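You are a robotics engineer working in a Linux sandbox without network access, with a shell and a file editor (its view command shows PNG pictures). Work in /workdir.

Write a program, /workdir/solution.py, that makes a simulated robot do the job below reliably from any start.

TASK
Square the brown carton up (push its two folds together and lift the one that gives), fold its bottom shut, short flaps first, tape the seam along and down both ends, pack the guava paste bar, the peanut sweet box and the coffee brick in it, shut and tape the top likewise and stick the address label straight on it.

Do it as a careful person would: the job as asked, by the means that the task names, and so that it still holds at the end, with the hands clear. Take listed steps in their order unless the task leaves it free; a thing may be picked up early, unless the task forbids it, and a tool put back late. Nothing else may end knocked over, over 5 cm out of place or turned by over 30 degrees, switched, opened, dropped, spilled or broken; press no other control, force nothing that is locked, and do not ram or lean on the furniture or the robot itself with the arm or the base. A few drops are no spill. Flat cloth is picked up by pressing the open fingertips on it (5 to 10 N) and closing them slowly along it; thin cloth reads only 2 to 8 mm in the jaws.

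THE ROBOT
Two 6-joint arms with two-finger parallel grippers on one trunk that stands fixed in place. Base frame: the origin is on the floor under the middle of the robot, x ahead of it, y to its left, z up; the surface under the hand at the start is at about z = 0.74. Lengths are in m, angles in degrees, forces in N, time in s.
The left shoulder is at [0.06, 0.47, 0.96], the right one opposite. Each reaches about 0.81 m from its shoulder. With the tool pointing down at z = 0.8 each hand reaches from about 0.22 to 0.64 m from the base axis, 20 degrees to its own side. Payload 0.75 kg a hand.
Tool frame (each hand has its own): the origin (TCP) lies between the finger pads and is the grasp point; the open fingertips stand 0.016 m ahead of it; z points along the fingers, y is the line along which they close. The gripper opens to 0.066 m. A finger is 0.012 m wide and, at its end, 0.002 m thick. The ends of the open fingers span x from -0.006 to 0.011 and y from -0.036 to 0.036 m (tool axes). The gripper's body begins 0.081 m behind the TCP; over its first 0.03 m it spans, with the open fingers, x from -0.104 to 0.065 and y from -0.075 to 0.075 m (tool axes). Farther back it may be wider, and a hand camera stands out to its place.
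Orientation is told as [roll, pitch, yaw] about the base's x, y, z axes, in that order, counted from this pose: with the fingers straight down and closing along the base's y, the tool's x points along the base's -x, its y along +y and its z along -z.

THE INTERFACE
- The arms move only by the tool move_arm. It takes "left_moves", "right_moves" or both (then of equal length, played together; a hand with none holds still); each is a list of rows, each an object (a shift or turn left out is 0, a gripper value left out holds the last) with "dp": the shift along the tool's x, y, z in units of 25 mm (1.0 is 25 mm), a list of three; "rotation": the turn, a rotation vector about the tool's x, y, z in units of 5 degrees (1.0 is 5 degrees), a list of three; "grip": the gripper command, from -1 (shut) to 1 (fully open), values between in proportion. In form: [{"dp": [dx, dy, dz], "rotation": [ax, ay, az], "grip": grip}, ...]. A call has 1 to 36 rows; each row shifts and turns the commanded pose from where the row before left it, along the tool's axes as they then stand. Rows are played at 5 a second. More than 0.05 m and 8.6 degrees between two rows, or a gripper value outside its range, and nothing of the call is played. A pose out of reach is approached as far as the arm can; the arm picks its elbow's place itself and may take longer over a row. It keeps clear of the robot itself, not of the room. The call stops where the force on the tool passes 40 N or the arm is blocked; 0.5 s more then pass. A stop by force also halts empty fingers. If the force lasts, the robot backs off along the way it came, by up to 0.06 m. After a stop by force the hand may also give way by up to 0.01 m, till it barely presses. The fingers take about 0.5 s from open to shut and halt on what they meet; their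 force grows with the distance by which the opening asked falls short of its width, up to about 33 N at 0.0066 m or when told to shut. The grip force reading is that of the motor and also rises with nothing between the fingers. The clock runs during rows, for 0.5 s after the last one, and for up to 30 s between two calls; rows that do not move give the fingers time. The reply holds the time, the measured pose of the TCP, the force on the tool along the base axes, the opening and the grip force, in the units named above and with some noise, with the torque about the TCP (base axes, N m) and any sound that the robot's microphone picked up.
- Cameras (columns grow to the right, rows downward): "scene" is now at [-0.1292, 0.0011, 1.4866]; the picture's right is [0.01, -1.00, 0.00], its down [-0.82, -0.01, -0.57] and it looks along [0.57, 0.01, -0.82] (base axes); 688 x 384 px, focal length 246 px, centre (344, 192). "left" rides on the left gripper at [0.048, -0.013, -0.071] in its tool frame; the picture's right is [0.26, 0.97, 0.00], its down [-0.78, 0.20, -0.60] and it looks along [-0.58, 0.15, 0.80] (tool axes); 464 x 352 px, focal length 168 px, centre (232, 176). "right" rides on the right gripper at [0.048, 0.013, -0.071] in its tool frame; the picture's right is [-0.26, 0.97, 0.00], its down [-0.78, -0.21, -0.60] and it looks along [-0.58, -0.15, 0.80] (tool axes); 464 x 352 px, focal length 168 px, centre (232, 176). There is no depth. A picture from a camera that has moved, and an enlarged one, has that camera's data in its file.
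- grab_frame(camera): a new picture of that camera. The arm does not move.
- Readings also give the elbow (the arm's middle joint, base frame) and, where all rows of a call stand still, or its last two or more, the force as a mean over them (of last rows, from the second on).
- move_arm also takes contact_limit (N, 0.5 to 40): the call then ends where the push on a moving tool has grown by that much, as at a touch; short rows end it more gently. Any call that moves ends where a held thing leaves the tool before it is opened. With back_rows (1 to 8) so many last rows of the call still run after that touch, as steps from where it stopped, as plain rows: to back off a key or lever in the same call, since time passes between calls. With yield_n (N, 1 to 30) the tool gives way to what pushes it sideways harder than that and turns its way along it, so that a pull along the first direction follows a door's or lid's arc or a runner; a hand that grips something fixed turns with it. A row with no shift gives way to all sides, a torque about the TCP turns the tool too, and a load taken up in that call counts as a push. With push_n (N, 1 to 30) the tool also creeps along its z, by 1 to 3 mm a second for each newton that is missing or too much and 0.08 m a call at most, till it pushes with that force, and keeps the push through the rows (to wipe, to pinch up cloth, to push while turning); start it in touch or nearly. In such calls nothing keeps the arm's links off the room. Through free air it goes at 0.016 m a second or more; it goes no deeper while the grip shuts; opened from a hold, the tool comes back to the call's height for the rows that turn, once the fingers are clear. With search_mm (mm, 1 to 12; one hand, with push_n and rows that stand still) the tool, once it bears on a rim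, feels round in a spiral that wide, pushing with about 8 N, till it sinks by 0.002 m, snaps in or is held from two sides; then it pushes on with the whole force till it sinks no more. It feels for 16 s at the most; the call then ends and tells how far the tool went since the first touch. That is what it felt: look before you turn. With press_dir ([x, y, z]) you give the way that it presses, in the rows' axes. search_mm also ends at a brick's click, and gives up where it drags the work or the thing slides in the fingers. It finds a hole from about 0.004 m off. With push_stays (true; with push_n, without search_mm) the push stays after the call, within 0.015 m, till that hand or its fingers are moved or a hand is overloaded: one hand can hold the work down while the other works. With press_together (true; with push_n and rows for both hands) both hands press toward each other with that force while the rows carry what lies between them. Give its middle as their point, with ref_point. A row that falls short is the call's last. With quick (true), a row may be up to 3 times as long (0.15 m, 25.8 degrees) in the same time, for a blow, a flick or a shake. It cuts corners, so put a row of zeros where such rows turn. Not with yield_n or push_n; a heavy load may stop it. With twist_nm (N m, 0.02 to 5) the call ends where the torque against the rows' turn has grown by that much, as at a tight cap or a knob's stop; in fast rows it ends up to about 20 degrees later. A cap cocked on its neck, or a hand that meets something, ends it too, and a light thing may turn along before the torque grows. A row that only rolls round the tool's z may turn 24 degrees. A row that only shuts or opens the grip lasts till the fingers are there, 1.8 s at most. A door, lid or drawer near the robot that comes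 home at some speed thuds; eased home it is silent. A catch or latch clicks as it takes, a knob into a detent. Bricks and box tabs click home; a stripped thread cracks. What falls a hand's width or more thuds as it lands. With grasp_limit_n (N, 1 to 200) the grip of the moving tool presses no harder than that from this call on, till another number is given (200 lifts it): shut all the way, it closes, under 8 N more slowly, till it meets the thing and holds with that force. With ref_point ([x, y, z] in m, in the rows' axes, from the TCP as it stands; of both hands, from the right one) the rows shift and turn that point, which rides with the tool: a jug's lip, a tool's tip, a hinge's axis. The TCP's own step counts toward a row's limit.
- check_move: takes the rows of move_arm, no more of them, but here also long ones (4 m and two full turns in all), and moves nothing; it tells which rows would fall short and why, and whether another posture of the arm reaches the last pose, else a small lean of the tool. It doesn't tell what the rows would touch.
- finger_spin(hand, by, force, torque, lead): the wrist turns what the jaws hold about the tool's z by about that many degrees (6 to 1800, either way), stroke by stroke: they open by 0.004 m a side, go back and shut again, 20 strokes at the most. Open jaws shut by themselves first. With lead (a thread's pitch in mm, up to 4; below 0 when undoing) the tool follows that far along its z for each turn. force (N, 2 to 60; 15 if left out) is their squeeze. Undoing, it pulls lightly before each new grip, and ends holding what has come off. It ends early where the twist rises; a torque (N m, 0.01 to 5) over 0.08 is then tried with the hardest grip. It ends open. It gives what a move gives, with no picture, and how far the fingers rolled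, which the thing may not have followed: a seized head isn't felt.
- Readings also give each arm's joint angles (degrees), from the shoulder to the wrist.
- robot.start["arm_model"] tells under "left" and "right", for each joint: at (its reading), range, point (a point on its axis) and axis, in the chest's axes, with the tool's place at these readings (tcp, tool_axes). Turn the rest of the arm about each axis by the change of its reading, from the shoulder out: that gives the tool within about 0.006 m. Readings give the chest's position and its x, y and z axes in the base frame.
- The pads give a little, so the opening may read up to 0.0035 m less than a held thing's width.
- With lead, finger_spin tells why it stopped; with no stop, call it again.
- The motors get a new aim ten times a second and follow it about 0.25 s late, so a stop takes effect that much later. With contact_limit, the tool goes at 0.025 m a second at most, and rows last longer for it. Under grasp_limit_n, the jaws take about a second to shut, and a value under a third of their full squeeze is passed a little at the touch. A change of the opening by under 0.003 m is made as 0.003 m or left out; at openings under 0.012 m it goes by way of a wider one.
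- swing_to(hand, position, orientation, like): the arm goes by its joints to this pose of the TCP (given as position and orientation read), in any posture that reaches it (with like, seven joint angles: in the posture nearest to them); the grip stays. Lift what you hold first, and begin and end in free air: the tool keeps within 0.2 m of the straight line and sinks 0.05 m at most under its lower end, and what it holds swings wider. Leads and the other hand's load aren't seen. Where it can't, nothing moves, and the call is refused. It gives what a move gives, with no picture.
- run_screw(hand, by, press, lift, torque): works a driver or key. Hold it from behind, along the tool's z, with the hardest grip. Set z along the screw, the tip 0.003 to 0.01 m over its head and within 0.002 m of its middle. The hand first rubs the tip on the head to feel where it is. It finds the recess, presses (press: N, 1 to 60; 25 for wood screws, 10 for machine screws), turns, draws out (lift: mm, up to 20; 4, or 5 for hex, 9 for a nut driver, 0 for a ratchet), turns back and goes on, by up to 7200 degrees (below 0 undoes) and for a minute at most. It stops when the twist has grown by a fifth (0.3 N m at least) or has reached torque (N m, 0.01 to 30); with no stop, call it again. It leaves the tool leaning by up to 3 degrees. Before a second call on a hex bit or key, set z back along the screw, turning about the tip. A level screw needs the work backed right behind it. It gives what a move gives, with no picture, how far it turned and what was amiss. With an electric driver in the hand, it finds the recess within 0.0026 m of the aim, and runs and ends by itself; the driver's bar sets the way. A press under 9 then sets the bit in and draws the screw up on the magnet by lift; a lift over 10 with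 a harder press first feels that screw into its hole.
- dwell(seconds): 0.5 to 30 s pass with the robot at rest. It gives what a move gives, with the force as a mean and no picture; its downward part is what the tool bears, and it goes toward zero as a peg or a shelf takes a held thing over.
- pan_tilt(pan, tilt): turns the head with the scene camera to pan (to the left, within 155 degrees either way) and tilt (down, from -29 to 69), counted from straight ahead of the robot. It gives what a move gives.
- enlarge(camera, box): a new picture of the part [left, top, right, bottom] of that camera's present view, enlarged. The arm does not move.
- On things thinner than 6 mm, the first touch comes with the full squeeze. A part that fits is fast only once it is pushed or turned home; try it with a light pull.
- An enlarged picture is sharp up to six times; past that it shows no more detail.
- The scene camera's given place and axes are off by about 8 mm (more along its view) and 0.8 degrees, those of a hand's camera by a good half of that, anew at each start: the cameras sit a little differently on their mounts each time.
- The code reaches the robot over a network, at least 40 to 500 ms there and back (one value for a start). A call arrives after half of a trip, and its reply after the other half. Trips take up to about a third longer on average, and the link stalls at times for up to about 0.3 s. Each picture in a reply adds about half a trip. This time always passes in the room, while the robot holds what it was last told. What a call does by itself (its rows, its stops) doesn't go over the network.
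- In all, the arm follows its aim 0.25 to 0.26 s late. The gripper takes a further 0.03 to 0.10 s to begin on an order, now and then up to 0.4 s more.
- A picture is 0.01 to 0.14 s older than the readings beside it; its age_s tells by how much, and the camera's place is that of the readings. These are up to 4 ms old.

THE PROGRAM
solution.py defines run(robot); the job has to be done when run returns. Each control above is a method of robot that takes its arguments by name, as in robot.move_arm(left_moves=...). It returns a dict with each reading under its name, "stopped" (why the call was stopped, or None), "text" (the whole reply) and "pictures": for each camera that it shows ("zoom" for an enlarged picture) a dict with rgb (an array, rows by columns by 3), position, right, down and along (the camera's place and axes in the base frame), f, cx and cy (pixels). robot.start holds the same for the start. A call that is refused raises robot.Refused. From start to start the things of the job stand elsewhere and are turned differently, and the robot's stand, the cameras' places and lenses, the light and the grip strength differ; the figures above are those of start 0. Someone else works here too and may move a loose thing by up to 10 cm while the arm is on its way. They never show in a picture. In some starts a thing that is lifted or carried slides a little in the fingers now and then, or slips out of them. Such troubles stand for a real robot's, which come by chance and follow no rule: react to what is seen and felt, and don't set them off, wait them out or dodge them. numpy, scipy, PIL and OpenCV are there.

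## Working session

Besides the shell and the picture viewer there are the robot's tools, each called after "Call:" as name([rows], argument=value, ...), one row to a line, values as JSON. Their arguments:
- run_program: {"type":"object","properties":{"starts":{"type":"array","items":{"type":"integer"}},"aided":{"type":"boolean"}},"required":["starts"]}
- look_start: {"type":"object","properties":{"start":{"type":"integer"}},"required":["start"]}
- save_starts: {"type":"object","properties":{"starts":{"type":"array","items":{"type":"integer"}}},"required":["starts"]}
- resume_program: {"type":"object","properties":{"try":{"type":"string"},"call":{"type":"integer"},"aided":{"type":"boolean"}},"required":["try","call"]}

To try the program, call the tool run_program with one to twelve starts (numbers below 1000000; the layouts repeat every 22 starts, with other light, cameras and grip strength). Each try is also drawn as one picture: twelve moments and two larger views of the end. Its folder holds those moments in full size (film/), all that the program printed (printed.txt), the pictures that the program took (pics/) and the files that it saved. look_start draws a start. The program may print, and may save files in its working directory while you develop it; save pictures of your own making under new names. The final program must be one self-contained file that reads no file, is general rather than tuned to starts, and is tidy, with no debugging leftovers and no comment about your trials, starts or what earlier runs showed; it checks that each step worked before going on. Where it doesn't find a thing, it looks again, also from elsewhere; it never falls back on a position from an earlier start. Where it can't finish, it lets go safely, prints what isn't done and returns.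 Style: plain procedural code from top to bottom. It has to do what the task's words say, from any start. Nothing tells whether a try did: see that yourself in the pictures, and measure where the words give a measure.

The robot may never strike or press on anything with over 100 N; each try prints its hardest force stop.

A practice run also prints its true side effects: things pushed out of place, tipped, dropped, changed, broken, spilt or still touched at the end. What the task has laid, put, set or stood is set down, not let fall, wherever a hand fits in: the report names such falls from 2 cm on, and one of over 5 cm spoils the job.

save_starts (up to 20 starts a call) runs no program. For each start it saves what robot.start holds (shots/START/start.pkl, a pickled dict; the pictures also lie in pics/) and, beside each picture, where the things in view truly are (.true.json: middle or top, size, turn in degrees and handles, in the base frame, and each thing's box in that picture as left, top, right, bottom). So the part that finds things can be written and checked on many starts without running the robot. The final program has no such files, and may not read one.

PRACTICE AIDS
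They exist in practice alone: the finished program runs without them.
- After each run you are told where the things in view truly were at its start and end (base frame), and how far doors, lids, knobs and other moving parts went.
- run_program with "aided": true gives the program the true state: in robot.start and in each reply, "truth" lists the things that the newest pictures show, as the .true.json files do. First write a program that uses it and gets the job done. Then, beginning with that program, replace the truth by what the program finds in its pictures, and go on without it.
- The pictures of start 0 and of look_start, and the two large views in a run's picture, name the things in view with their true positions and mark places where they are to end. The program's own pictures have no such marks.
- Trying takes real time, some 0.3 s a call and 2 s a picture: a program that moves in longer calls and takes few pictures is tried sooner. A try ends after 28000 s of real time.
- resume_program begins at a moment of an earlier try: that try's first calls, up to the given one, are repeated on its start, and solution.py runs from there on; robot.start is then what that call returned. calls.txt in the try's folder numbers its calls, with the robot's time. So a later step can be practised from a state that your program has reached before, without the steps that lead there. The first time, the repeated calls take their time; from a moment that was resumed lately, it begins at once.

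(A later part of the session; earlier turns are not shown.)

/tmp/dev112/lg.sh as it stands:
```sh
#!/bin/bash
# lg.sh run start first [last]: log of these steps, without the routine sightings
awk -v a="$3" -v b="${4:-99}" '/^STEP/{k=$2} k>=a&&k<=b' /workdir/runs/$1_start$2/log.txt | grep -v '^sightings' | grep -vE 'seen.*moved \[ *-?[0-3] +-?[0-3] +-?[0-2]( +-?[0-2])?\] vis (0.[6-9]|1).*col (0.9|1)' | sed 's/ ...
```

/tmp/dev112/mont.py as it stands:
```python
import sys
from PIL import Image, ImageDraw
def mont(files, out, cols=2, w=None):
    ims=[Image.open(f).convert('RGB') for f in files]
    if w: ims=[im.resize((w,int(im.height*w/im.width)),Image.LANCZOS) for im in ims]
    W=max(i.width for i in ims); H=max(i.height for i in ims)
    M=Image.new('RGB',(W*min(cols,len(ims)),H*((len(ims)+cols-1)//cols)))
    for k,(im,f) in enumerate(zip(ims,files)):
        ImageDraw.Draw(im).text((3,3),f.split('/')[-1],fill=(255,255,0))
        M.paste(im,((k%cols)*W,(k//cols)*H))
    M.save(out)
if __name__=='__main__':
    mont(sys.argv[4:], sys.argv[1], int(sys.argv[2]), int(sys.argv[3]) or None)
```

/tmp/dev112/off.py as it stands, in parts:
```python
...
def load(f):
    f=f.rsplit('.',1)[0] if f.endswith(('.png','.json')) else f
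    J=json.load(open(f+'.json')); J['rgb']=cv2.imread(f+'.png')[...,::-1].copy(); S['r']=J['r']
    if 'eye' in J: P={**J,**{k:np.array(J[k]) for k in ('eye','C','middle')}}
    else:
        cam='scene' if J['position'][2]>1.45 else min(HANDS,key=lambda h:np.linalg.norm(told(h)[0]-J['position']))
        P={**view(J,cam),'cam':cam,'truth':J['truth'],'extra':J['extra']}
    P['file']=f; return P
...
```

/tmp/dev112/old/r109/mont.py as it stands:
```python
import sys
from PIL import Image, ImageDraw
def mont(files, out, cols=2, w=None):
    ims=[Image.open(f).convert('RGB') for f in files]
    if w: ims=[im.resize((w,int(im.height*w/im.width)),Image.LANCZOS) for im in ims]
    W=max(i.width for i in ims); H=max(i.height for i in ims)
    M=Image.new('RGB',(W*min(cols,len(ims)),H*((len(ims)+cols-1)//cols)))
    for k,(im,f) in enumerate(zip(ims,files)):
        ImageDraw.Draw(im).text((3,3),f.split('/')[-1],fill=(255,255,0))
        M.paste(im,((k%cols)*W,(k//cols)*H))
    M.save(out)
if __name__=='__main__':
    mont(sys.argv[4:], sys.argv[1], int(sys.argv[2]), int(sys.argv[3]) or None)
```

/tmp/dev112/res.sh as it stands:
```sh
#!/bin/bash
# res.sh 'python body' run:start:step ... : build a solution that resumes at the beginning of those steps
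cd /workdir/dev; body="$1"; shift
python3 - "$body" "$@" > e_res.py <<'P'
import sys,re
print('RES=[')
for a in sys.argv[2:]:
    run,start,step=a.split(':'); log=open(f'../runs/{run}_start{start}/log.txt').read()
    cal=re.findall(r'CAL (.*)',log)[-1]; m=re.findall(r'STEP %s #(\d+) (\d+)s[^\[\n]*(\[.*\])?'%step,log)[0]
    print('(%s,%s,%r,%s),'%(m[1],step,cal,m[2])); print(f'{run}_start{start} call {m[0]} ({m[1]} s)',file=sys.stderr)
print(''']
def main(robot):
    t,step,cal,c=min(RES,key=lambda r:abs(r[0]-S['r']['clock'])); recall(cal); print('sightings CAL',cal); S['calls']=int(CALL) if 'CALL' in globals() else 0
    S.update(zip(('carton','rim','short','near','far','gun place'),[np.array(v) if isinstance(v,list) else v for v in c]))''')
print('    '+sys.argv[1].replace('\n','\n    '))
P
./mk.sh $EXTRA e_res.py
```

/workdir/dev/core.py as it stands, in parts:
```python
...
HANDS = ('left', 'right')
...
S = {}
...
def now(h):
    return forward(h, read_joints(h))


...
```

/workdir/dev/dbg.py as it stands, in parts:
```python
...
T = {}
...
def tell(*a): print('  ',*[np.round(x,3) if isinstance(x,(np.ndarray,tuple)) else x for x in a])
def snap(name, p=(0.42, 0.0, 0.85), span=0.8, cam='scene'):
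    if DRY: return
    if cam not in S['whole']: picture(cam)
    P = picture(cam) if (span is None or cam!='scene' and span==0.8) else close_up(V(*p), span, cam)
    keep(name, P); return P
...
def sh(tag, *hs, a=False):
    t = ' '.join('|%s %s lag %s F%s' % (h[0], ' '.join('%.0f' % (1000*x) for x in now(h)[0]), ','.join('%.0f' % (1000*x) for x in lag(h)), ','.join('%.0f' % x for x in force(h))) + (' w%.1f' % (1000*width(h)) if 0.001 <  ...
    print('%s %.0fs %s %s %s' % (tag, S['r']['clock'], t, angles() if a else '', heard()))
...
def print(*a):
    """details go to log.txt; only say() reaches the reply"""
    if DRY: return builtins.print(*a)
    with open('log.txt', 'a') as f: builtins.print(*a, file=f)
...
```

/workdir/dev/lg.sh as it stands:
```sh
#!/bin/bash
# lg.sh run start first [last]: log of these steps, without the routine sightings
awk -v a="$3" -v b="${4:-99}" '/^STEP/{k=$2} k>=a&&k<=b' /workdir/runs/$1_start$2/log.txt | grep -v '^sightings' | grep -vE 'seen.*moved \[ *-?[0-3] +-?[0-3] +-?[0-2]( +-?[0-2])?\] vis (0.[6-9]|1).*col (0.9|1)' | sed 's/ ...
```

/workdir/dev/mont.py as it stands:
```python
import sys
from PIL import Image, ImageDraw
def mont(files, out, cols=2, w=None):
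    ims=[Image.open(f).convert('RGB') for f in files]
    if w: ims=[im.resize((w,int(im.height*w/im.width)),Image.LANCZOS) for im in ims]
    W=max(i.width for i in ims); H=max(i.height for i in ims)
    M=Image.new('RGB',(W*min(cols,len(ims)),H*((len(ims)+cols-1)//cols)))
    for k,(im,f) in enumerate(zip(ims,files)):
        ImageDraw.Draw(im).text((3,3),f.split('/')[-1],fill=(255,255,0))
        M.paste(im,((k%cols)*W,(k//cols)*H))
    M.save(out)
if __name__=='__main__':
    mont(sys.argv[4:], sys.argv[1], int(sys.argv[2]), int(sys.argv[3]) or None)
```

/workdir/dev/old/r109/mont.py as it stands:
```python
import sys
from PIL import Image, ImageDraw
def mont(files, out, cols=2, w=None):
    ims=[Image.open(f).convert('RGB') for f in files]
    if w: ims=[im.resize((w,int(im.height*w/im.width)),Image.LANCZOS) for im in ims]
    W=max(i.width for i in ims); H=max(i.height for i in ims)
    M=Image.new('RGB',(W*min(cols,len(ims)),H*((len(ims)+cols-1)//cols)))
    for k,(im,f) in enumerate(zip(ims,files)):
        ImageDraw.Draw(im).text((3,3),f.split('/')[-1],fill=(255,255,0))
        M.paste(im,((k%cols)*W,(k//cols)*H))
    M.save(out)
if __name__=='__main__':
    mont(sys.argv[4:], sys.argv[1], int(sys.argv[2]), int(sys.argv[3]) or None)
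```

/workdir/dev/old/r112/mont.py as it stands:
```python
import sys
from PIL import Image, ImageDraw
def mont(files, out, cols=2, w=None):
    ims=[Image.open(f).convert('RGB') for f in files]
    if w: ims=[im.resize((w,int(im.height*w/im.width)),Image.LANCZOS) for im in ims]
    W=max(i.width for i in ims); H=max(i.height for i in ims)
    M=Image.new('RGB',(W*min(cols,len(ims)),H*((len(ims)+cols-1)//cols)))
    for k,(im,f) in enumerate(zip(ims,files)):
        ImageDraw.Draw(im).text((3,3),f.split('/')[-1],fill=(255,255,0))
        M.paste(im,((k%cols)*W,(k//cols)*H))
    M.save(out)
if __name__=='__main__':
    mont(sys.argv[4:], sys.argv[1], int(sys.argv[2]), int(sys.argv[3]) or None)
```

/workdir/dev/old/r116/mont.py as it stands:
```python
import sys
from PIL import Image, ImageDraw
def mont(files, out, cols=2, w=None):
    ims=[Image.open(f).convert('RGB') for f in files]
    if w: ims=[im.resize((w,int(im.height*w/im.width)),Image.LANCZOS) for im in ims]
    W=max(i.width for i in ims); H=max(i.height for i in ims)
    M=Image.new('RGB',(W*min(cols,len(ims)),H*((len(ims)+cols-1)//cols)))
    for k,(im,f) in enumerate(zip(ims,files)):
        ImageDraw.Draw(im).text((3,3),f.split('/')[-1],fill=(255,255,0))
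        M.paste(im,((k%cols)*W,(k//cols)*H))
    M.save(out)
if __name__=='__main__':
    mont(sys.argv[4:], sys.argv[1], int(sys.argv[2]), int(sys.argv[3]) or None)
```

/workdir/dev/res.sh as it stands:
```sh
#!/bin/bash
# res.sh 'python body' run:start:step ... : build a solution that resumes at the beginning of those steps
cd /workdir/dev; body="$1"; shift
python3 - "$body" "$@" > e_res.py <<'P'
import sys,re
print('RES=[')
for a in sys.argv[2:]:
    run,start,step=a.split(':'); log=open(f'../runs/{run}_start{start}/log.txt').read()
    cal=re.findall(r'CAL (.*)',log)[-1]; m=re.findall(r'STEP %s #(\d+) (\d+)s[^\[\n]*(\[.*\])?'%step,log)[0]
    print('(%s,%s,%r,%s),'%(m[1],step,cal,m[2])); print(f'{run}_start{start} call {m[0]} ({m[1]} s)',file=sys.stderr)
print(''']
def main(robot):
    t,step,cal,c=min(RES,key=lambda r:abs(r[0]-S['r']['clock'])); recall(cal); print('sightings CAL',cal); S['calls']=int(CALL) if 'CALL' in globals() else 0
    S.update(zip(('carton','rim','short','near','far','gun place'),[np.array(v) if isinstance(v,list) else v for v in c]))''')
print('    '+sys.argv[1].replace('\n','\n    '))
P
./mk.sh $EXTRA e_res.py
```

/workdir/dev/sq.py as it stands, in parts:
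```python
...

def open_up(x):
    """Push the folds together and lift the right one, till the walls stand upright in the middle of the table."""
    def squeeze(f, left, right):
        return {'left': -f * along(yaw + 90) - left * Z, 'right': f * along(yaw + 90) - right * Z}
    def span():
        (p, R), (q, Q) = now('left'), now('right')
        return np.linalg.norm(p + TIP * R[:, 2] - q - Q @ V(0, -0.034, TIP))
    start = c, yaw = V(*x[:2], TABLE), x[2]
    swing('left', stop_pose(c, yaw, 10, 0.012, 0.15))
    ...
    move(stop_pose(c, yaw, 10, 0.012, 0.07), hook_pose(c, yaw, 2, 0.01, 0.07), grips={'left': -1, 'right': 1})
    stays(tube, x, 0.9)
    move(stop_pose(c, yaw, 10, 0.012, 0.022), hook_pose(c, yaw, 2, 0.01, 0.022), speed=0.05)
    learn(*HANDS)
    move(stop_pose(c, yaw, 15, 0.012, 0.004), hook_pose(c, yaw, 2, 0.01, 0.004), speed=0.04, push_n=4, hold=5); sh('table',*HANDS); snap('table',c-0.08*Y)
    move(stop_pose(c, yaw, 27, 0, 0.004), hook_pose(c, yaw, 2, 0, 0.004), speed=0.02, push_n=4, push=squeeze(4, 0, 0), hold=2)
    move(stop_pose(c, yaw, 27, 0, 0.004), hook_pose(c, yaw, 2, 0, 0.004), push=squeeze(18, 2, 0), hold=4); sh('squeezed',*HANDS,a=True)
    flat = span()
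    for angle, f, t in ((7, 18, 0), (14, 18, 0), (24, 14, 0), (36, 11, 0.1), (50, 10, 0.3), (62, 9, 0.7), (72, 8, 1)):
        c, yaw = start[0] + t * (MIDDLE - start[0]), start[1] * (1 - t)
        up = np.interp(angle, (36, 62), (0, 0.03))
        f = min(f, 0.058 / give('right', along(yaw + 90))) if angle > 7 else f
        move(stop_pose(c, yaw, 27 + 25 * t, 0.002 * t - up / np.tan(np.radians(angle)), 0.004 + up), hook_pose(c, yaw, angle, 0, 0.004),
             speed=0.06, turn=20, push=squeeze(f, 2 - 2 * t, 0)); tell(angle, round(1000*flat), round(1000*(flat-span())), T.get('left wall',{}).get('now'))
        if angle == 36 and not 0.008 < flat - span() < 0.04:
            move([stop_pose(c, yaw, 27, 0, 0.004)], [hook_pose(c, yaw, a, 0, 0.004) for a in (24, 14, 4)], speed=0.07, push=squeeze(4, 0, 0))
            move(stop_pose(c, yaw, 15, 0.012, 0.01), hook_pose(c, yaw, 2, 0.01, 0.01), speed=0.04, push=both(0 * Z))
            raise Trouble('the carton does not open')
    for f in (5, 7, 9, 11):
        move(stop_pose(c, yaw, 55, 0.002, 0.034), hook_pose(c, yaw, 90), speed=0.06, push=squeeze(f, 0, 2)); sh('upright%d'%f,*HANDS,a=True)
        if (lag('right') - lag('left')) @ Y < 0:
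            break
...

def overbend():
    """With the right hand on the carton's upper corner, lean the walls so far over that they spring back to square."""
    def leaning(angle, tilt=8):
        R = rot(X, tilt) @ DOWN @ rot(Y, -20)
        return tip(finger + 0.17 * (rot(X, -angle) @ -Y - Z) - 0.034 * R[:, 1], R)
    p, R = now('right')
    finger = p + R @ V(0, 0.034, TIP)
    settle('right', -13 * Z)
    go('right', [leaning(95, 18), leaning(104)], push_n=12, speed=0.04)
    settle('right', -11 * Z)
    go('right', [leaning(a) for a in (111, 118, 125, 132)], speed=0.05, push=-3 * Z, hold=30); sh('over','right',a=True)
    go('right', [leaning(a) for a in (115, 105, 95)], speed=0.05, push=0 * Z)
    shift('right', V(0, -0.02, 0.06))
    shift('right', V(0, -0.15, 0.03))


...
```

```bash
cd /workdir/dev; for s in 19 20 10 21; do echo "== $s"; W=190 ./lg.sh 117 $s 1 1 | grep -vE "seen|room|clamp" | head -34; done
```

```text
== 19
STEP 1 #38 62s squaring the carton up []
onflat 76s |l 477 161 769 lag -0,0,-4 F-1,1,14 |r 480 -157 771 lag -1,1,-6 F-12,-9,20 in[441, 77, 829] -90.0 
slid 79s |l 480 173 771 lag -3,-1,-7 F7,-7,0 |r 483 -147 771 lag -6,0,-6 F-5,-6,9 in[443, 85, 830] -90.0 
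table 92s |l 486 225 760 lag -0,3,1 F7,-3,4 |r 510 -212 767 lag 0,1,4 F1,1,7 
squeezed 96s |l 488 221 760 lag -2,-3,-1 F-0,18,5 |r 513 -196 768 lag -2,-6,3 F-13,-26,12 in[447, 92, 829] -91.0 
 7 417 0 5.1
 14 417 2 11.8
 24 417 7 21.7
 36 417 23 35.3
 stop: row 4 (right hand): passed its limit at 40 N 
TROUBLE #80 104s a move was cut short (stopped in row 4 (right hand): the force on the tool passed its limit at 40 N (the readings are from after the stop)) | erect:1507 square:860 open_up:8
at 104s |l 480 212 764 lag 0,0,0 F-3,3,1 |r 490 -149 868 lag 0,0,0 F-7,-6,-0 
table 128s |l 471 252 760 lag -1,-0,1 F6,-3,5 |r 521 -184 767 lag 2,-1,4 F2,2,6 
squeezed 131s |l 470 247 760 lag 0,-4,-1 F2,17,3 |r 525 -167 768 lag -3,-7,3 F1,-19,11 lw=6 in[435, 115, 829] -87.0 
 7 416 1 9.4
 14 416 5 17.3
 24 416 13 26.6
 36 416 30 37.9
 50 416 75 61.4
 62 416 86 67.5
 72 416 94 72.0
upright5 144s |l 415 141 783 lag 5,-2,2 F3,2,-2 |r 430 -95 924 lag -14,-5,-9 F-1,-5,8 lw=97 in[374, -6, 844] -89.0 
press 146s |l 414 141 783 lag 6,-2,2 F3,1,-2 |r 429 -92 923 lag -13,-9,-8 F0,-4,14 lw=99 in[374, -6, 844] -89.0 
over 160s |r 422 22 881 lag 3,3,6 F-5,-8,6 lw=135 in[371, 2, 828] -89.0 
square 166s lw=92 in[363, -8, 828] -91.0 
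== 20
STEP 1 #38 58s squaring the carton up []
onflat 70s |l 450 195 770 lag 1,-1,-5 F-12,8,20 |r 452 -124 773 lag 0,1,-8 F-13,-13,23 in[408, 110, 828] -90.0 
slid 74s |l 386 185 770 lag -7,-1,-5 F8,-2,1 |r 360 -133 773 lag -8,0,-9 F8,3,1 in[341, 103, 828] -94.0 
table 87s |l 396 237 761 lag 1,3,-0 F4,-4,0 |r 391 -205 768 lag 2,4,3 F2,1,2 
squeezed 90s |l 396 232 762 lag -0,-2,-2 F7,17,3 |r 394 -186 769 lag 0,-4,2 F-5,-21,12 in[340, 107, 829] -94.0 
 7 418 1 5.4
 14 418 2 12.1
 24 418 7 20.7
 36 418 23 35.1
 stop: row 4 (right hand): passed its limit at 40 N 
TROUBLE #80 97s a move was cut short (stopped in row 4 (right hand): the force on the tool passed its limit at 40 N (the readings are from after the stop)) | erect:1507 square:860 open_up:82
at 97s |l 402 219 764 lag 0,0,0 F2,1,-0 |r 392 -134 871 lag 0,0,0 F-1,-2,2 
onflat 117s |l 399 207 769 lag 0,-2,-5 F-12,11,25 |r 373 -111 773 lag -1,-1,-8 F-10,-11,27 in[349, 126, 828] -97.0 
slid 120s |l 395 185 770 lag -10,-1,-5 F-1,6,11 |r 338 -130 773 lag -6,0,-9 F6,5,4 in[338, 109, 828] -102.0 
table 133s |l 410 234 762 lag -0,1,-1 F3,-3,2 |r 347 -201 769 lag -0,0,2 F2,2,2 
squeezed 136s |l 409 228 762 lag -1,-2,-2 F2,18,5 |r 349 -185 769 lag 1,-6,2 F-6,-18,18 in[336, 112, 829] -102.0 
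 7 417 0 5.7
 14 417 2 12.3
 24 417 7 20.2
 36 417 22 33.9
 stop: row 3 (right hand): passed its limit at 40 N 
TROUBLE #129 143s a move was cut short (stopped in row 3 (right hand): the force on the tool passed its limit at 40 N (the readings are from after the stop)) | erect:1507 square:860 open_up:
at 143s |l 417 222 764 lag 0,0,0 F2,1,-0 |r 360 -137 863 lag 0,0,0 F1,0,0 
 stop: row 5 (right hand): passed its limit at 42 N 
TROUBLE #157 163s a move was cut short (stopped in row 5 (right hand): the force on the tool passed its limit at 42 N (the readings are from after the stop)) | erect:1507 square:860 find_fla
at 163s |l 410 212 770 lag 0,0,0 F1,-0,0 |r 357 -105 774 lag 0,0,0 F0,0,0 
onflat 183s |l 412 212 769 lag -0,-1,-5 F-11,11,27 |r 357 -102 773 lag 1,-1,-9 F-8,-10,27 in[355, 136, 828] -101.0 
slid 186s |l 404 183 770 lag -10,-1,-5 F-3,8,15 |r 372 -134 773 lag -6,-1,-8 F4,6,3 in[353, 103, 828] -96.0 
table 198s |l 413 234 762 lag -1,1,-1 F7,-5,1 |r 392 -205 768 lag 1,1,3 F3,2,1 
squeezed 202s |l 413 230 762 lag -2,-4,-2 F6,20,4 |r 392 -187 769 lag 2,-7,2 F-9,-23,21 in[350, 107, 829] -96.0 
 7 418 0 4.2
 14 418 2 10.9
 24 418 7 19.9
 36 418 22 33.7
== 10
STEP 1 #38 66s squaring the carton up []
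onflat 82s |l 329 192 766 lag 3,-1,-1 F-6,6,18 |r 472 -96 771 lag -1,1,-6 F-10,-8,18 in[327, 98, 828] -63.0 
slid 86s |l 364 209 766 lag -6,-1,-2 F-3,1,4 |r 419 -107 771 lag -7,1,-7 F8,6,1 in[337, 116, 828] -78.0 
table 100s |l 362 259 758 lag -1,1,3 F3,-4,-1 |r 469 -161 777 lag 1,-5,-6 F2,3,9 
squeezed 104s |l 359 253 759 lag 3,-2,1 F-4,17,3 |r 469 -153 771 lag -1,-3,0 F0,-21,7 in[336, 119, 830] -78.0 
 7 420 0 5.6
 14 420 2 12.6
 24 420 7 22.5
 36 420 17 33.3
 50 420 46 54.5
 62 420 84 74.8
 72 420 97 80.4
upright5 117s |l 429 150 786 lag -9,-11,-1 F1,10,2 |r 424 -87 946 lag -8,-14,-31 F-4,-8,22 lw=99 in[378, 7, 847] -92.0 
press 119s |l 428 149 786 lag -8,-10,-1 F0,8,2 |r 423 -87 946 lag -7,-13,-31 F-1,-4,16 lw=99 in[379, 6, 847] -93.0 
over 133s |r 406 44 925 lag 15,-16,-8 F-2,1,10 lw=112 in[378, 73, 828] -93.0 
square 140s lw=55 in[378, 73, 828] -93.0 
TROUBLE #94 140s the carton does not stay square | erect:1507 square:863
at 140s |l 420 288 908 lag 0,-4,-4 F1,-0,-2 |r 415 -236 1043 lag 6,-5,7 F7,6,2 
 !reach right [0.5527 0.0066 0.8662] [43. 68. 16. 2. 77. -7.]
TROUBLE #129 171s something was moved while the hand was on its way | erect:1507 square:860 find_flat:804 slide_flat:768 stays:723
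at 171s |l 294 71 805 lag -1,2,-1 F1,-2,3 |r 544 -0 808 lag 59,54,-3 F0,1,4 
 !reach right [0.5962 0.0461 0.8328] [43. 71. 16. 2. 73. -7.]
 !reach right [0.5802 0.0292 0.8903] [43. 66. 16. 2. 78. -7.]
onflat 198s |l 377 186 766 lag 1,-1,-1 F-4,2,17 |r 468 -120 771 lag -2,-1,-6 F-6,-4,15 in[353, 98, 828] -75.0 
slid 201s |l 376 200 768 lag -3,-3,-3 F5,-6,-3 |r 429 -116 771 lag -2,-1,-6 F7,5,0 in[343, 113, 829] -82.0 
table 216s |l 378 252 758 lag -0,1,3 F2,-3,0 |r 457 -176 766 lag 3,-3,5 F-5,-4,8 
squeezed 220s |l 376 247 758 lag 3,-3,2 F-3,18,4 |r 460 -164 767 lag -1,-5,4 F-2,-21,13 lw=6 in[342, 115, 829] -83.0 
 7 419 1 9.3
 14 419 5 17.7
 24 419 13 27.2
 36 419 32 39.5
 50 419 79 64.2
 62 419 90 69.7
 72 419 103 77.1
== 21
STEP 1 #38 57s squaring the carton up []
onflat 67s |l 494 141 767 lag 1,-0,-2 F-5,4,12 |r 498 -177 770 lag 1,0,-5 F-6,-4,17 in[456, 60, 829] -90.0 
slid 69s |l 483 148 769 lag 2,3,-4 F6,-6,0 |r 516 -169 769 lag -4,3,-4 F-10,-6,9 in[451, 61, 830] -85.0 
onflat 78s |l 486 147 767 lag 2,0,-2 F-5,4,11 |r 514 -171 770 lag -1,1,-5 F-5,-3,16 in[451, 62, 829] -85.0 
slid 80s |l 487 157 770 lag -2,-0,-6 F8,-6,1 |r 515 -160 769 lag -3,0,-4 F-7,-7,8 in[452, 72, 831] -85.0 
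table 92s |l 487 212 757 lag -0,1,4 F3,-2,6 |r 549 -223 766 lag 1,1,5 F0,1,8 
squeezed 95s |l 494 207 758 lag -7,-2,2 F-0,20,11 |r 553 -211 767 lag -4,-1,4 F-11,-25,9 in[452, 75, 829] -85.0 
 7 421 1 5.4
 14 421 2 12.9
 24 421 9 23.2
 36 421 26 36.9
 50 421 82 62.8
 62 421 88 66.0
 72 421 99 72.6
upright5 106s |l 414 134 774 lag 6,4,11 F1,2,-2 |r 422 -92 921 lag -6,-8,-6 F-2,-6,8 lw=100 in[364, -8, 840] -89.0 
press 109s |l 414 134 774 lag 6,4,11 F1,2,-3 |r 424 -87 918 lag -8,-14,-3 F3,1,15 lw=103 in[365, -9, 841] -89.0 
over 122s |r 424 25 880 lag -4,5,4 F3,4,4 lw=135 in[362, 3, 828] -86.0 
square 128s lw=92 in[360, 1, 828] -86.0 
```

```bash
cd /workdir/dev; python3 - <<'E'
import re
s=open('sq.py').read()
a=s.index('def open_up'); b=s.index('def overbend')
f=s[a:b]
f=f.replace("for angle, f, t in ((7, 18, 0), (14, 18, 0), (24, 14, 0), (36, 11, 0.1), (50, 10, 0.3), (62, 9, 0.7), (72, 8, 1)):",
 "for angle in (7,14,24,30,36,39,42,45,48,51,56,62,72):\n        f,t=[np.interp(angle,(7,14,24,36,50,62,72),k) for k in ((18,18,14,11,10,9,8),(0,0,0,0.1,0.3,0.7,1))]")
f=f.replace("T.get('left wall',{}).get('now'))","T.get('left wall',{}).get('now')); sh('  step',*HANDS); tell(S['r']['right_moment'], S['r']['right_joint angles'], S['r']['right_gripper_width']); angle in (36,42,48) and (snap('a%d'%angle,now('right')[0],0.45), snap('h%d'%angle,cam='right'))")
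open('e50.py','w').write(f+"\nGIVE_UP=1\n")
E
EXTRA=e50.py ./res.sh 'open_up(find_flat())' 117:19:1 117:20:1
```

```text
117_start19 call 38 (62 s)
117_start20 call 38 (58 s)
```

Call:
resume_program(try="117_start20", call=38, aided=true)

```text
start 20: the program ran to its end; ended at 114 s after 64 calls; force stops 0; side effects: yd carton right is still touched; yd carton back is still touched; picture: runs/118_start20/film.png
truly, at the start (base frame, m): brown carton middle [0.45, 0.11, 0.742], turned -90.0 degrees; guava paste bar middle [0.335, 0.335, 0.759], turned -85.0 degrees; brown carton inside top [0.405, 0.11, 0.828], turned -90.0 degrees; peanut sweet box middle [0.44, 0.335, 0.759], turned -94.0 degrees; coffee brick middle [0.554, 0.435, 0.761], turned -74.0 degrees; address label middle [0.525, -0.43, 0.815], turned -90.0 degrees; brown carton back bottom flap middle [0.356, -0.06, 0.752], turned to 0.0 degrees (shut 90.0, open 0.0); brown carton back wall middle [0.45, -0.06, 0.752], turned to 178.0 degrees (shut 90.0, open 0.0); brown carton front bottom flap middle [0.356, 0.11, 0.742], turned to 0.0 degrees (shut 90.0, open 0.0); brown carton left bottom flap middle [0.36, 0.145, 0.749], turned to 0.0 degrees (shut 90.0, open 0.0); brown carton left wall middle [0.45, 0.145, 0.749], turned to 2.0 degrees (shut 90.0, open 0.0); brown carton back top flap middle [0.544, -0.06, 0.752], turned to 0.0 degrees (shut 90.0, open 0.0); brown carton front top flap middle [0.544, 0.11, 0.742], turned to 0.0 degrees (shut 90.0, open 0.0); brown carton left top flap middle [0.54, 0.145, 0.749], turned to 0.0 degrees (shut 90.0, open 0.0); red tape gun middle [0.449, -0.276, 0.769], turned 2.0 degrees
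truly, at the end (base frame, m): brown carton middle [0.399, -0.008, 0.742], turned -89.0 degrees; guava paste bar middle [0.335, 0.335, 0.759], turned -85.0 degrees; peanut sweet box middle [0.44, 0.335, 0.759], turned -94.0 degrees; coffee brick middle [0.554, 0.435, 0.761], turned -74.0 degrees; address label middle [0.525, -0.43, 0.815], turned -90.0 degrees; brown carton right wall middle [0.401, -0.108, 0.827], turned to 104.7 degrees (shut 90.0, open 0.0); brown carton back wall middle [0.398, 0.035, 0.91], turned to 75.4 degrees (shut 90.0, open 0.0); brown carton right top flap middle [0.491, -0.106, 0.827], turned to -0.1 degrees (shut 90.0, open 0.0); brown carton right bottom flap middle [0.311, -0.11, 0.826], turned to -0.1 degrees (shut 90.0, open 0.0); brown carton back top flap middle [0.492, 0.037, 0.91], turned to 0.0 degrees (shut 90.0, open 0.0); brown carton back bottom flap middle [0.304, 0.034, 0.91], turned to 0.0 degrees (shut 90.0, open 0.0); brown carton left wall middle [0.396, 0.136, 0.826], turned to 104.6 degrees (shut 90.0, open 0.0); brown carton left top flap middle [0.486, 0.138, 0.826], turned to -0.0 degrees (shut 90.0, open 0.0); brown carton left bottom flap middle [0.306, 0.134, 0.825], turned to -0.0 degrees (shut 90.0, open 0.0); brown carton front top flap middle [0.493, -0.006, 0.742], turned to 0.1 degrees (shut 90.0, open 0.0); brown carton front bottom flap middle [0.306, -0.01, 0.742], turned to 1.0 degrees (shut 90.0, open 0.0)
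truly, parts that move: brown carton back bottom flap turns from 90 (shut) to 0 (open) degrees: 0 at the start, 0 to 0 on the way, 0 at the end; brown carton back wall turns from 90 (shut) to 0 (open) degrees: 178 at the start, 71.9 to 178 on the way, 75.4 at the end; brown carton front bottom flap turns from 90 (shut) to 0 (open) degrees: 0 at the start, 0 to 2.6 on the way, 1 at the end; brown carton left bottom flap turns from 90 (shut) to 0 (open) degrees: 0 at the start, 0 to 0 on the way, -0 at the end; brown carton left wall turns from 90 (shut) to 0 (open) degrees: 2 at the start, 2 to 108.1 on the way, 104.6 at the end; brown carton back top flap turns from 90 (shut) to 0 (open) degrees: 0 at the start, 0 to 0 on the way, 0 at the end; brown carton front top flap turns from 90 (shut) to 0 (open) degrees: 0 at the start, 0 to 0.1 on the way, 0.1 at the end; brown carton left top flap turns from 90 (shut) to 0 (open) degrees: 0 at the start, 0 to 0 on the way, -0 at the end
```

```bash
cd /workdir/dev; grep -vE "seen|room|sightings" ../runs/118_start20/log.txt | sed 's/  */ /g' | cut -c1-170 | tail -42; python3 mont.py /tmp/m.png 3 460 ../runs/118_start20/s0[2-7]*.png
```

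```text
 step 91s |l 395 231 762 lag -3,-0,-2 F3,18,12 |r 399 -187 777 lag 1,-2,9 F4,-14,-7 
 [-0.33, -0.14, 0.62] [42.0, 27.0, 0.0, 115.0, -14.7, 20.0, 129.5] 0.066
 14 419 2 12.0
 step 92s |l 395 232 762 lag -3,-0,-2 F3,18,10 |r 396 -185 798 lag 5,-0,8 F-0,-17,-5 
 [-0.32, -0.06, 0.52] [42.5, 23.8, 0.0, 114.8, -12.4, 23.7, 128.2] 0.066
 24 419 7 20.5
 step 94s |l 395 231 762 lag -3,-0,-2 F2,15,10 |r 399 -170 824 lag -2,8,8 F-1,-19,-2 
 [-0.46, 0.09, 0.51] [42.8, 21.5, 0.0, 112.5, -7.2, 26.7, 107.7] 0.066
 30 419 12 26.9
 step 95s |l 395 231 762 lag -2,-5,-2 F-10,23,17 |r 399 -159 842 lag -3,7,4 F-2,-18,1 
 [-0.48, 0.16, 0.44] [43.1, 19.6, 0.0, 111.5, -2.9, 27.5, 94.1] 0.066
 36 419 32 38.4
 step 96s |l 399 226 762 lag -4,-3,-2 F-8,20,14 |r 394 -139 859 lag 1,-3,-1 F-2,-13,2 
 [-0.21, 0.03, 0.35] [44.2, 18.3, 0.0, 110.2, 3.2, 27.9, 79.6] 0.066
 39 419 37 41.5
 step 98s |l 400 223 762 lag -5,-9,1 F-5,20,4 |r 391 -133 867 lag 3,-5,-2 F-3,-12,4 
 [-0.37, 0.2, 0.3] [44.2, 17.4, 0.0, 110.0, 6.6, 28.0, 71.2] 0.066
 42 419 44 45.6
 step 99s |l 404 218 764 lag -8,-11,2 F-6,20,2 |r 392 -130 875 lag 1,-4,-5 F-4,-14,6 
 [-0.52, 0.28, 0.3] [43.7, 16.8, 0.0, 109.5, 10.4, 28.5, 62.8] 0.066
 45 419 65 55.7
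 step 100s |l 401 203 768 lag -3,-3,1 F-4,13,-1 |r 392 -121 887 lag 1,-9,-12 F-5,-10,7 
 [0.19, -0.03, 0.32] [43.6, 15.9, 0.0, 108.8, 14.6, 28.9, 54.4] 0.066
 48 419 76 60.7
 step 102s |l 398 195 769 lag 1,-2,3 F-5,14,-0 |r 395 -117 895 lag -3,-10,-14 F-0,-8,6 
 [0.34, -0.13, -0.11] [42.9, 15.9, 0.0, 107.7, 18.5, 29.7, 48.3] 0.066
 51 419 82 64.1
 step 103s |l 398 187 771 lag 2,-1,5 F-8,15,0 |r 399 -117 899 lag -6,-7,-14 F-1,-9,6 
 [0.42, 0.01, -0.43] [41.7, 15.7, 0.0, 107.2, 22.9, 30.7, 41.1] 0.0661
 56 419 89 67.7
 step 104s |l 401 173 774 lag 4,-4,7 F-8,16,-1 |r 405 -124 906 lag -8,-4,-13 F-0,-10,5 
 [0.55, 0.08, -0.55] [39.1, 15.2, 0.0, 107.1, 29.0, 32.6, 28.8] 0.0662
 62 419 90 68.4
 step 105s |l 410 158 777 lag 1,-8,11 F-8,18,-4 |r 415 -137 914 lag -10,1,-12 F-2,-14,5 
 [0.92, -0.06, -0.31] [37.0, 14.4, 0.0, 106.6, 28.7, 34.2, 25.2] 0.0663
 72 419 99 73.2
 step 106s |l 422 138 776 lag -2,-10,10 F-8,16,-3 |r 425 -144 924 lag -8,1,-12 F-2,-12,5 
 [0.74, -0.07, -0.15] [35.7, 13.6, 0.0, 105.4, 27.4, 35.6, 23.5] 0.0663
upright5 107s |l 425 155 771 lag -5,-16,14 F0,12,-8 |r 438 -110 924 lag -22,10,-9 F-4,-15,10 lw=82 in[380, 16, 840] -88.0 
upright7 108s |l 423 153 771 lag -3,-15,14 F1,9,-7 |r 435 -106 925 lag -19,5,-10 F2,-10,10 lw=85 in[378, 14, 839] -89.0 
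upright9 109s |l 404 130 776 lag 16,9,9 F-4,4,-3 |r 411 -81 921 lag 5,-19,-6 F1,-2,6 lw=106 in[356, -12, 839] -89.0 
press 111s |l 405 130 777 lag 15,9,8 F-0,4,-3 |r 414 -78 918 lag 2,-23,-3 F5,1,13 lw=108 in[358, -14, 841] -89.0 
```

View /tmp/m.png

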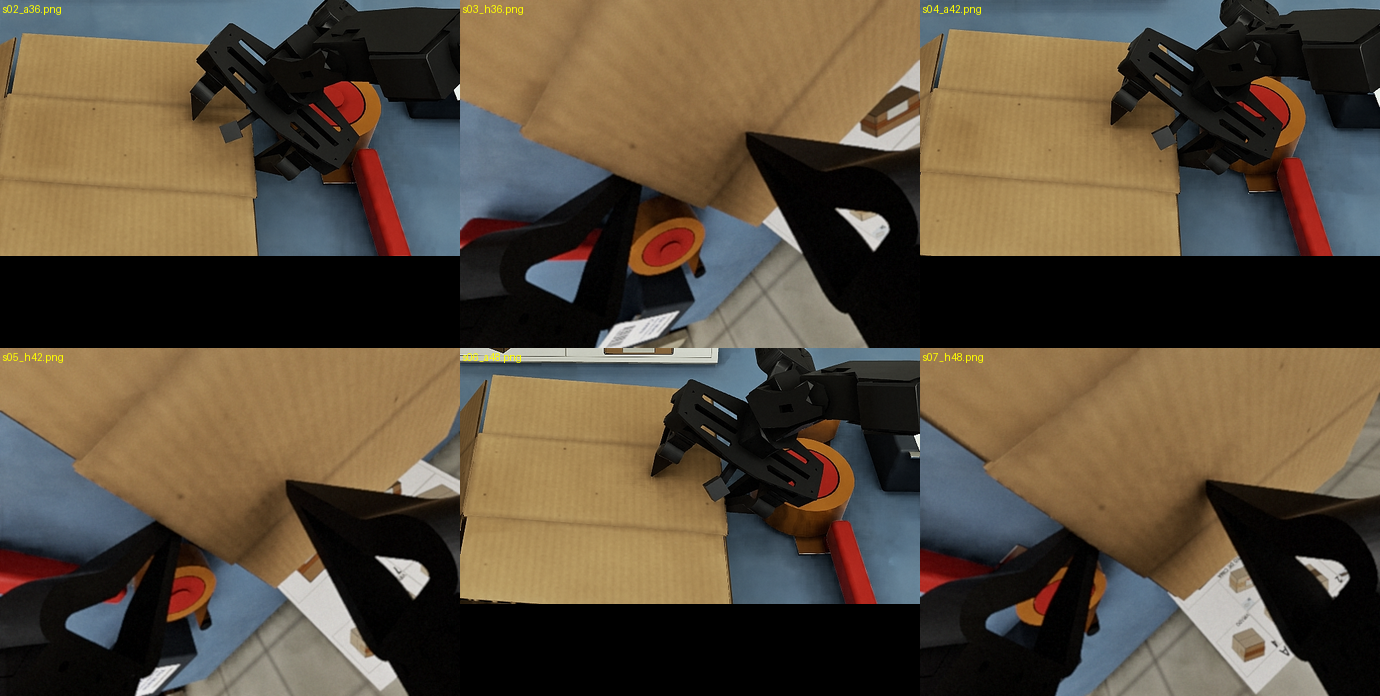

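```bash
cd /workdir/dev; W=190 ./lg.sh 117 10 1 1 | grep -E "seen|room" | head -14; grep -E "seen brown1" ../runs/117_start10/log.txt | head -8;  python3 - <<'E'
import json,glob
for s in (10,13,14,16,18,19,20,21):
  for f in sorted(glob.glob(f'/workdir/runs/117_start{s}/s*_table.json')):
    J=json.load(open(f)); T=J['truth']; print(s,f[-14:-5],{k:(T[k].get('centre'),T[k].get('yaw')) for k in ('brown carton','back wall') if k in T})
E
python3 mont.py /tmp/m.png 2 688 ../runs/117_start10/s01_table.png ../runs/117_start21/s01_table.png; grep -h -B1 -A0 "^table" ../runs/117_start*/log.txt | sed 's/  */ /g' | cut -c1-120
```

```text
 seen red3 scene [ 386 -270 -7] moved [2 4 3] vis 0.99 col 0.96 spilt 0.05
 seen orange1 scene [413 361 81] moved [1 0 6] vis 0.97 col 0.96 spilt 0.00
 seen green1 scene [614 368 26] moved [ 6 2 -4] vis 0.96 col 0.98 spilt 0.00
 seen brown1 scene [372 113 27] moved [19 -9 -3] vis 0.97 col 0.99 spilt 0.02
 room [ 0.372 0.115 26.465] [0.011 0.025] [ 0.375 0.125 10. ] [0.034 0.011]
 seen brown1 scene [387 123 11] moved [19 -4 1] vis 0.97 col 0.99 spilt 0.00
 room [ 0.387 0.123 10.962] [0.037 0.008] [ 0.387 0.123 10.962] [0.037 0.008]
 seen brown1 scene [427 65 -3 57] moved [15 18 -3 -3] vis 0.96 col 0.99 spilt 0.05
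 seen orange1 scene [413 361 81] moved [ 1 -1 6] vis 0.97 col 0.96 spilt 0.00
 seen green1 scene [614 368 26] moved [ 6 2 -4] vis 0.95 col 0.99 spilt 0.00
 seen brown1 scene [449 77 20] moved [12 -9 0] vis 0.96 col 0.91 spilt 0.56
 seen brown1 scene [448 80 20] moved [11 -6 0] vis 0.96 col 0.91 spilt 0.55
 seen brown1 left [394 45 73] moved [ -1 -51 33] vis 0.97 col 0.98 spilt 0.43
 seen brown1 right [368 66 88] moved [-27 -30 48] vis 0.80 col 1.00 spilt 0.00
   seen brown1 scene [372 113  27] moved [19 -9 -3] vis 0.97 col 0.99 spilt 0.02
   seen brown1 scene [372 115  26] moved [-1  2  0] vis 0.97 col 0.99 spilt 0.02
   seen brown1 scene [371 116  27] moved [0 0 0] vis 0.89 col 0.99 spilt 0.03
   seen brown1 scene [387 123  11] moved [19 -4  1] vis 0.97 col 0.99 spilt 0.00
   seen brown1 scene [387 123  11] moved [0 0 0] vis 0.97 col 0.99 spilt 0.00
   seen brown1 scene [387 122  11] moved [0 0 0] vis 0.98 col 0.98 spilt 0.00
   seen brown1 scene [427  65  -3  57] moved [15 18 -3 -3] vis 0.96 col 0.99 spilt 0.05
   seen brown1 scene [427  65  -3  57] moved [0 0 0 0] vis 0.96 col 0.99 spilt 0.05
10 s01_table {'brown carton': ([0.382, 0.126, 0.742], -79.0), 'back wall': ([0.414, -0.041, 0.752], None)}
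10 s05_table {'brown carton': ([0.389, 0.119, 0.742], -84.0), 'back wall': ([0.409, -0.049, 0.761], None)}
13 s01_table {'brown carton': ([0.446, 0.119, 0.742], -92.0), 'back wall': ([0.441, -0.051, 0.752], None)}
14 s01_table {'brown carton': ([0.47, 0.082, 0.742], -97.0), 'back wall': ([0.45, -0.087, 0.752], None)}
16 s01_table {'brown carton': ([0.443, 0.137, 0.742], -80.0), 'back wall': ([0.472, -0.03, 0.752], None)}
18 s01_table {'brown carton': ([0.424, 0.057, 0.742], -92.0), 'back wall': ([0.41, -0.1, 0.752], None)}
19 s01_table {'brown carton': ([0.489, 0.087, 0.742], -90.0), 'back wall': ([0.487, -0.083, 0.752], None)}
19 s03_table {'brown carton': ([0.48, 0.113, 0.742], -88.0), 'back wall': ([0.486, -0.057, 0.761], None)}
20 s01_table {'brown carton': ([0.45, 0.11, 0.742], -90.0), 'back wall': ([0.372, -0.069, 0.752], None)}
20 s03_table {'brown carton': ([0.378, 0.097, 0.742], -102.0), 'back wall': ([0.342, -0.069, 0.752], None)}
20 s06_table {'brown carton': ([0.394, 0.096, 0.742], -96.0), 'back wall': ([0.376, -0.073, 0.752], None)}
21 s01_table {'brown carton': ([0.497, 0.078, 0.742], -85.0), 'back wall': ([0.511, -0.091, 0.752], None)}
 seen brown1 scene [387 122 11] moved [0 0 0] vis 0.98 col 0.98 spilt 0.00
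table 100s |l 362 259 758 lag -1,1,3 F3,-4,-1 |r 469 -161 777 lag 1,-5,-6 F2,3,9 
--
 seen brown1 scene [396 115 7] moved [0 0 0] vis 0.98 col 0.99 spilt 0.00
table 216s |l 378 252 758 lag -0,1,3 F2,-3,0 |r 457 -176 766 lag 3,-3,5 F-5,-4,8 
--
 seen brown1 scene [456 118 -1] moved [0 0 0] vis 0.98 col 0.97 spilt 0.00
table 90s |l 460 257 759 lag -0,1,2 F3,-2,6 |r 476 -182 768 lag -1,1,3 F1,1,6 
--
 seen brown1 scene [472 77 -8] moved [0 0 0] vis 0.99 col 0.96 spilt 0.00
table 72s |l 492 218 755 lag -2,-1,6 F2,-1,8 |r 457 -223 765 lag 2,1,6 F-2,-0,7 
--
 seen brown1 scene [443 132 10] moved [0 0 0] vis 0.99 col 0.98 spilt 0.00
table 89s |l 418 267 758 lag 0,3,3 F4,-3,3 |r 521 -158 768 lag 1,0,3 F3,2,7 
--
 seen brown1 scene [430 71 -6] moved [0 0 0] vis 0.98 col 0.97 spilt 0.00
table 120s |l 446 209 757 lag -0,1,4 F3,-2,6 |r 422 -229 766 lag 1,0,5 F-1,-1,6 
--
 seen brown1 scene [486 88 0] moved [0 0 0] vis 0.98 col 0.98 spilt 0.00
table 92s |l 486 225 760 lag -0,3,1 F7,-3,4 |r 510 -212 767 lag 0,1,4 F1,1,7 
--
 seen brown1 scene [479 113 4] moved [0 0 0] vis 0.98 col 0.99 spilt 0.00
table 128s |l 471 252 760 lag -1,-0,1 F6,-3,5 |r 521 -184 767 lag 2,-1,4 F2,2,6 
--
 seen brown1 scene [388 100 -4] moved [0 0 0] vis 0.98 col 0.99 spilt 0.00
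table 87s |l 396 237 761 lag 1,3,-0 F4,-4,0 |r 391 -205 768 lag 2,4,3 F2,1,2 
--
 seen brown1 scene [382 97 -12] moved [0 0 0] vis 0.96 col 0.99 spilt 0.00
table 133s |l 410 234 762 lag -0,1,-1 F3,-3,2 |r 347 -201 769 lag -0,0,2 F2,2,2 
--
 seen brown1 scene [398 96 -6] moved [0 0 0] vis 0.98 col 0.99 spilt 0.00
table 198s |l 413 234 762 lag -1,1,-1 F7,-5,1 |r 392 -205 768 lag 1,1,3 F3,2,1 
--
 seen brown1 scene [499 74 5] moved [0 0 0] vis 0.99 col 0.97 spilt 0.00
table 92s |l 487 212 757 lag -0,1,4 F3,-2,6 |r 549 -223 766 lag 1,1,5 F0,1,8 
```

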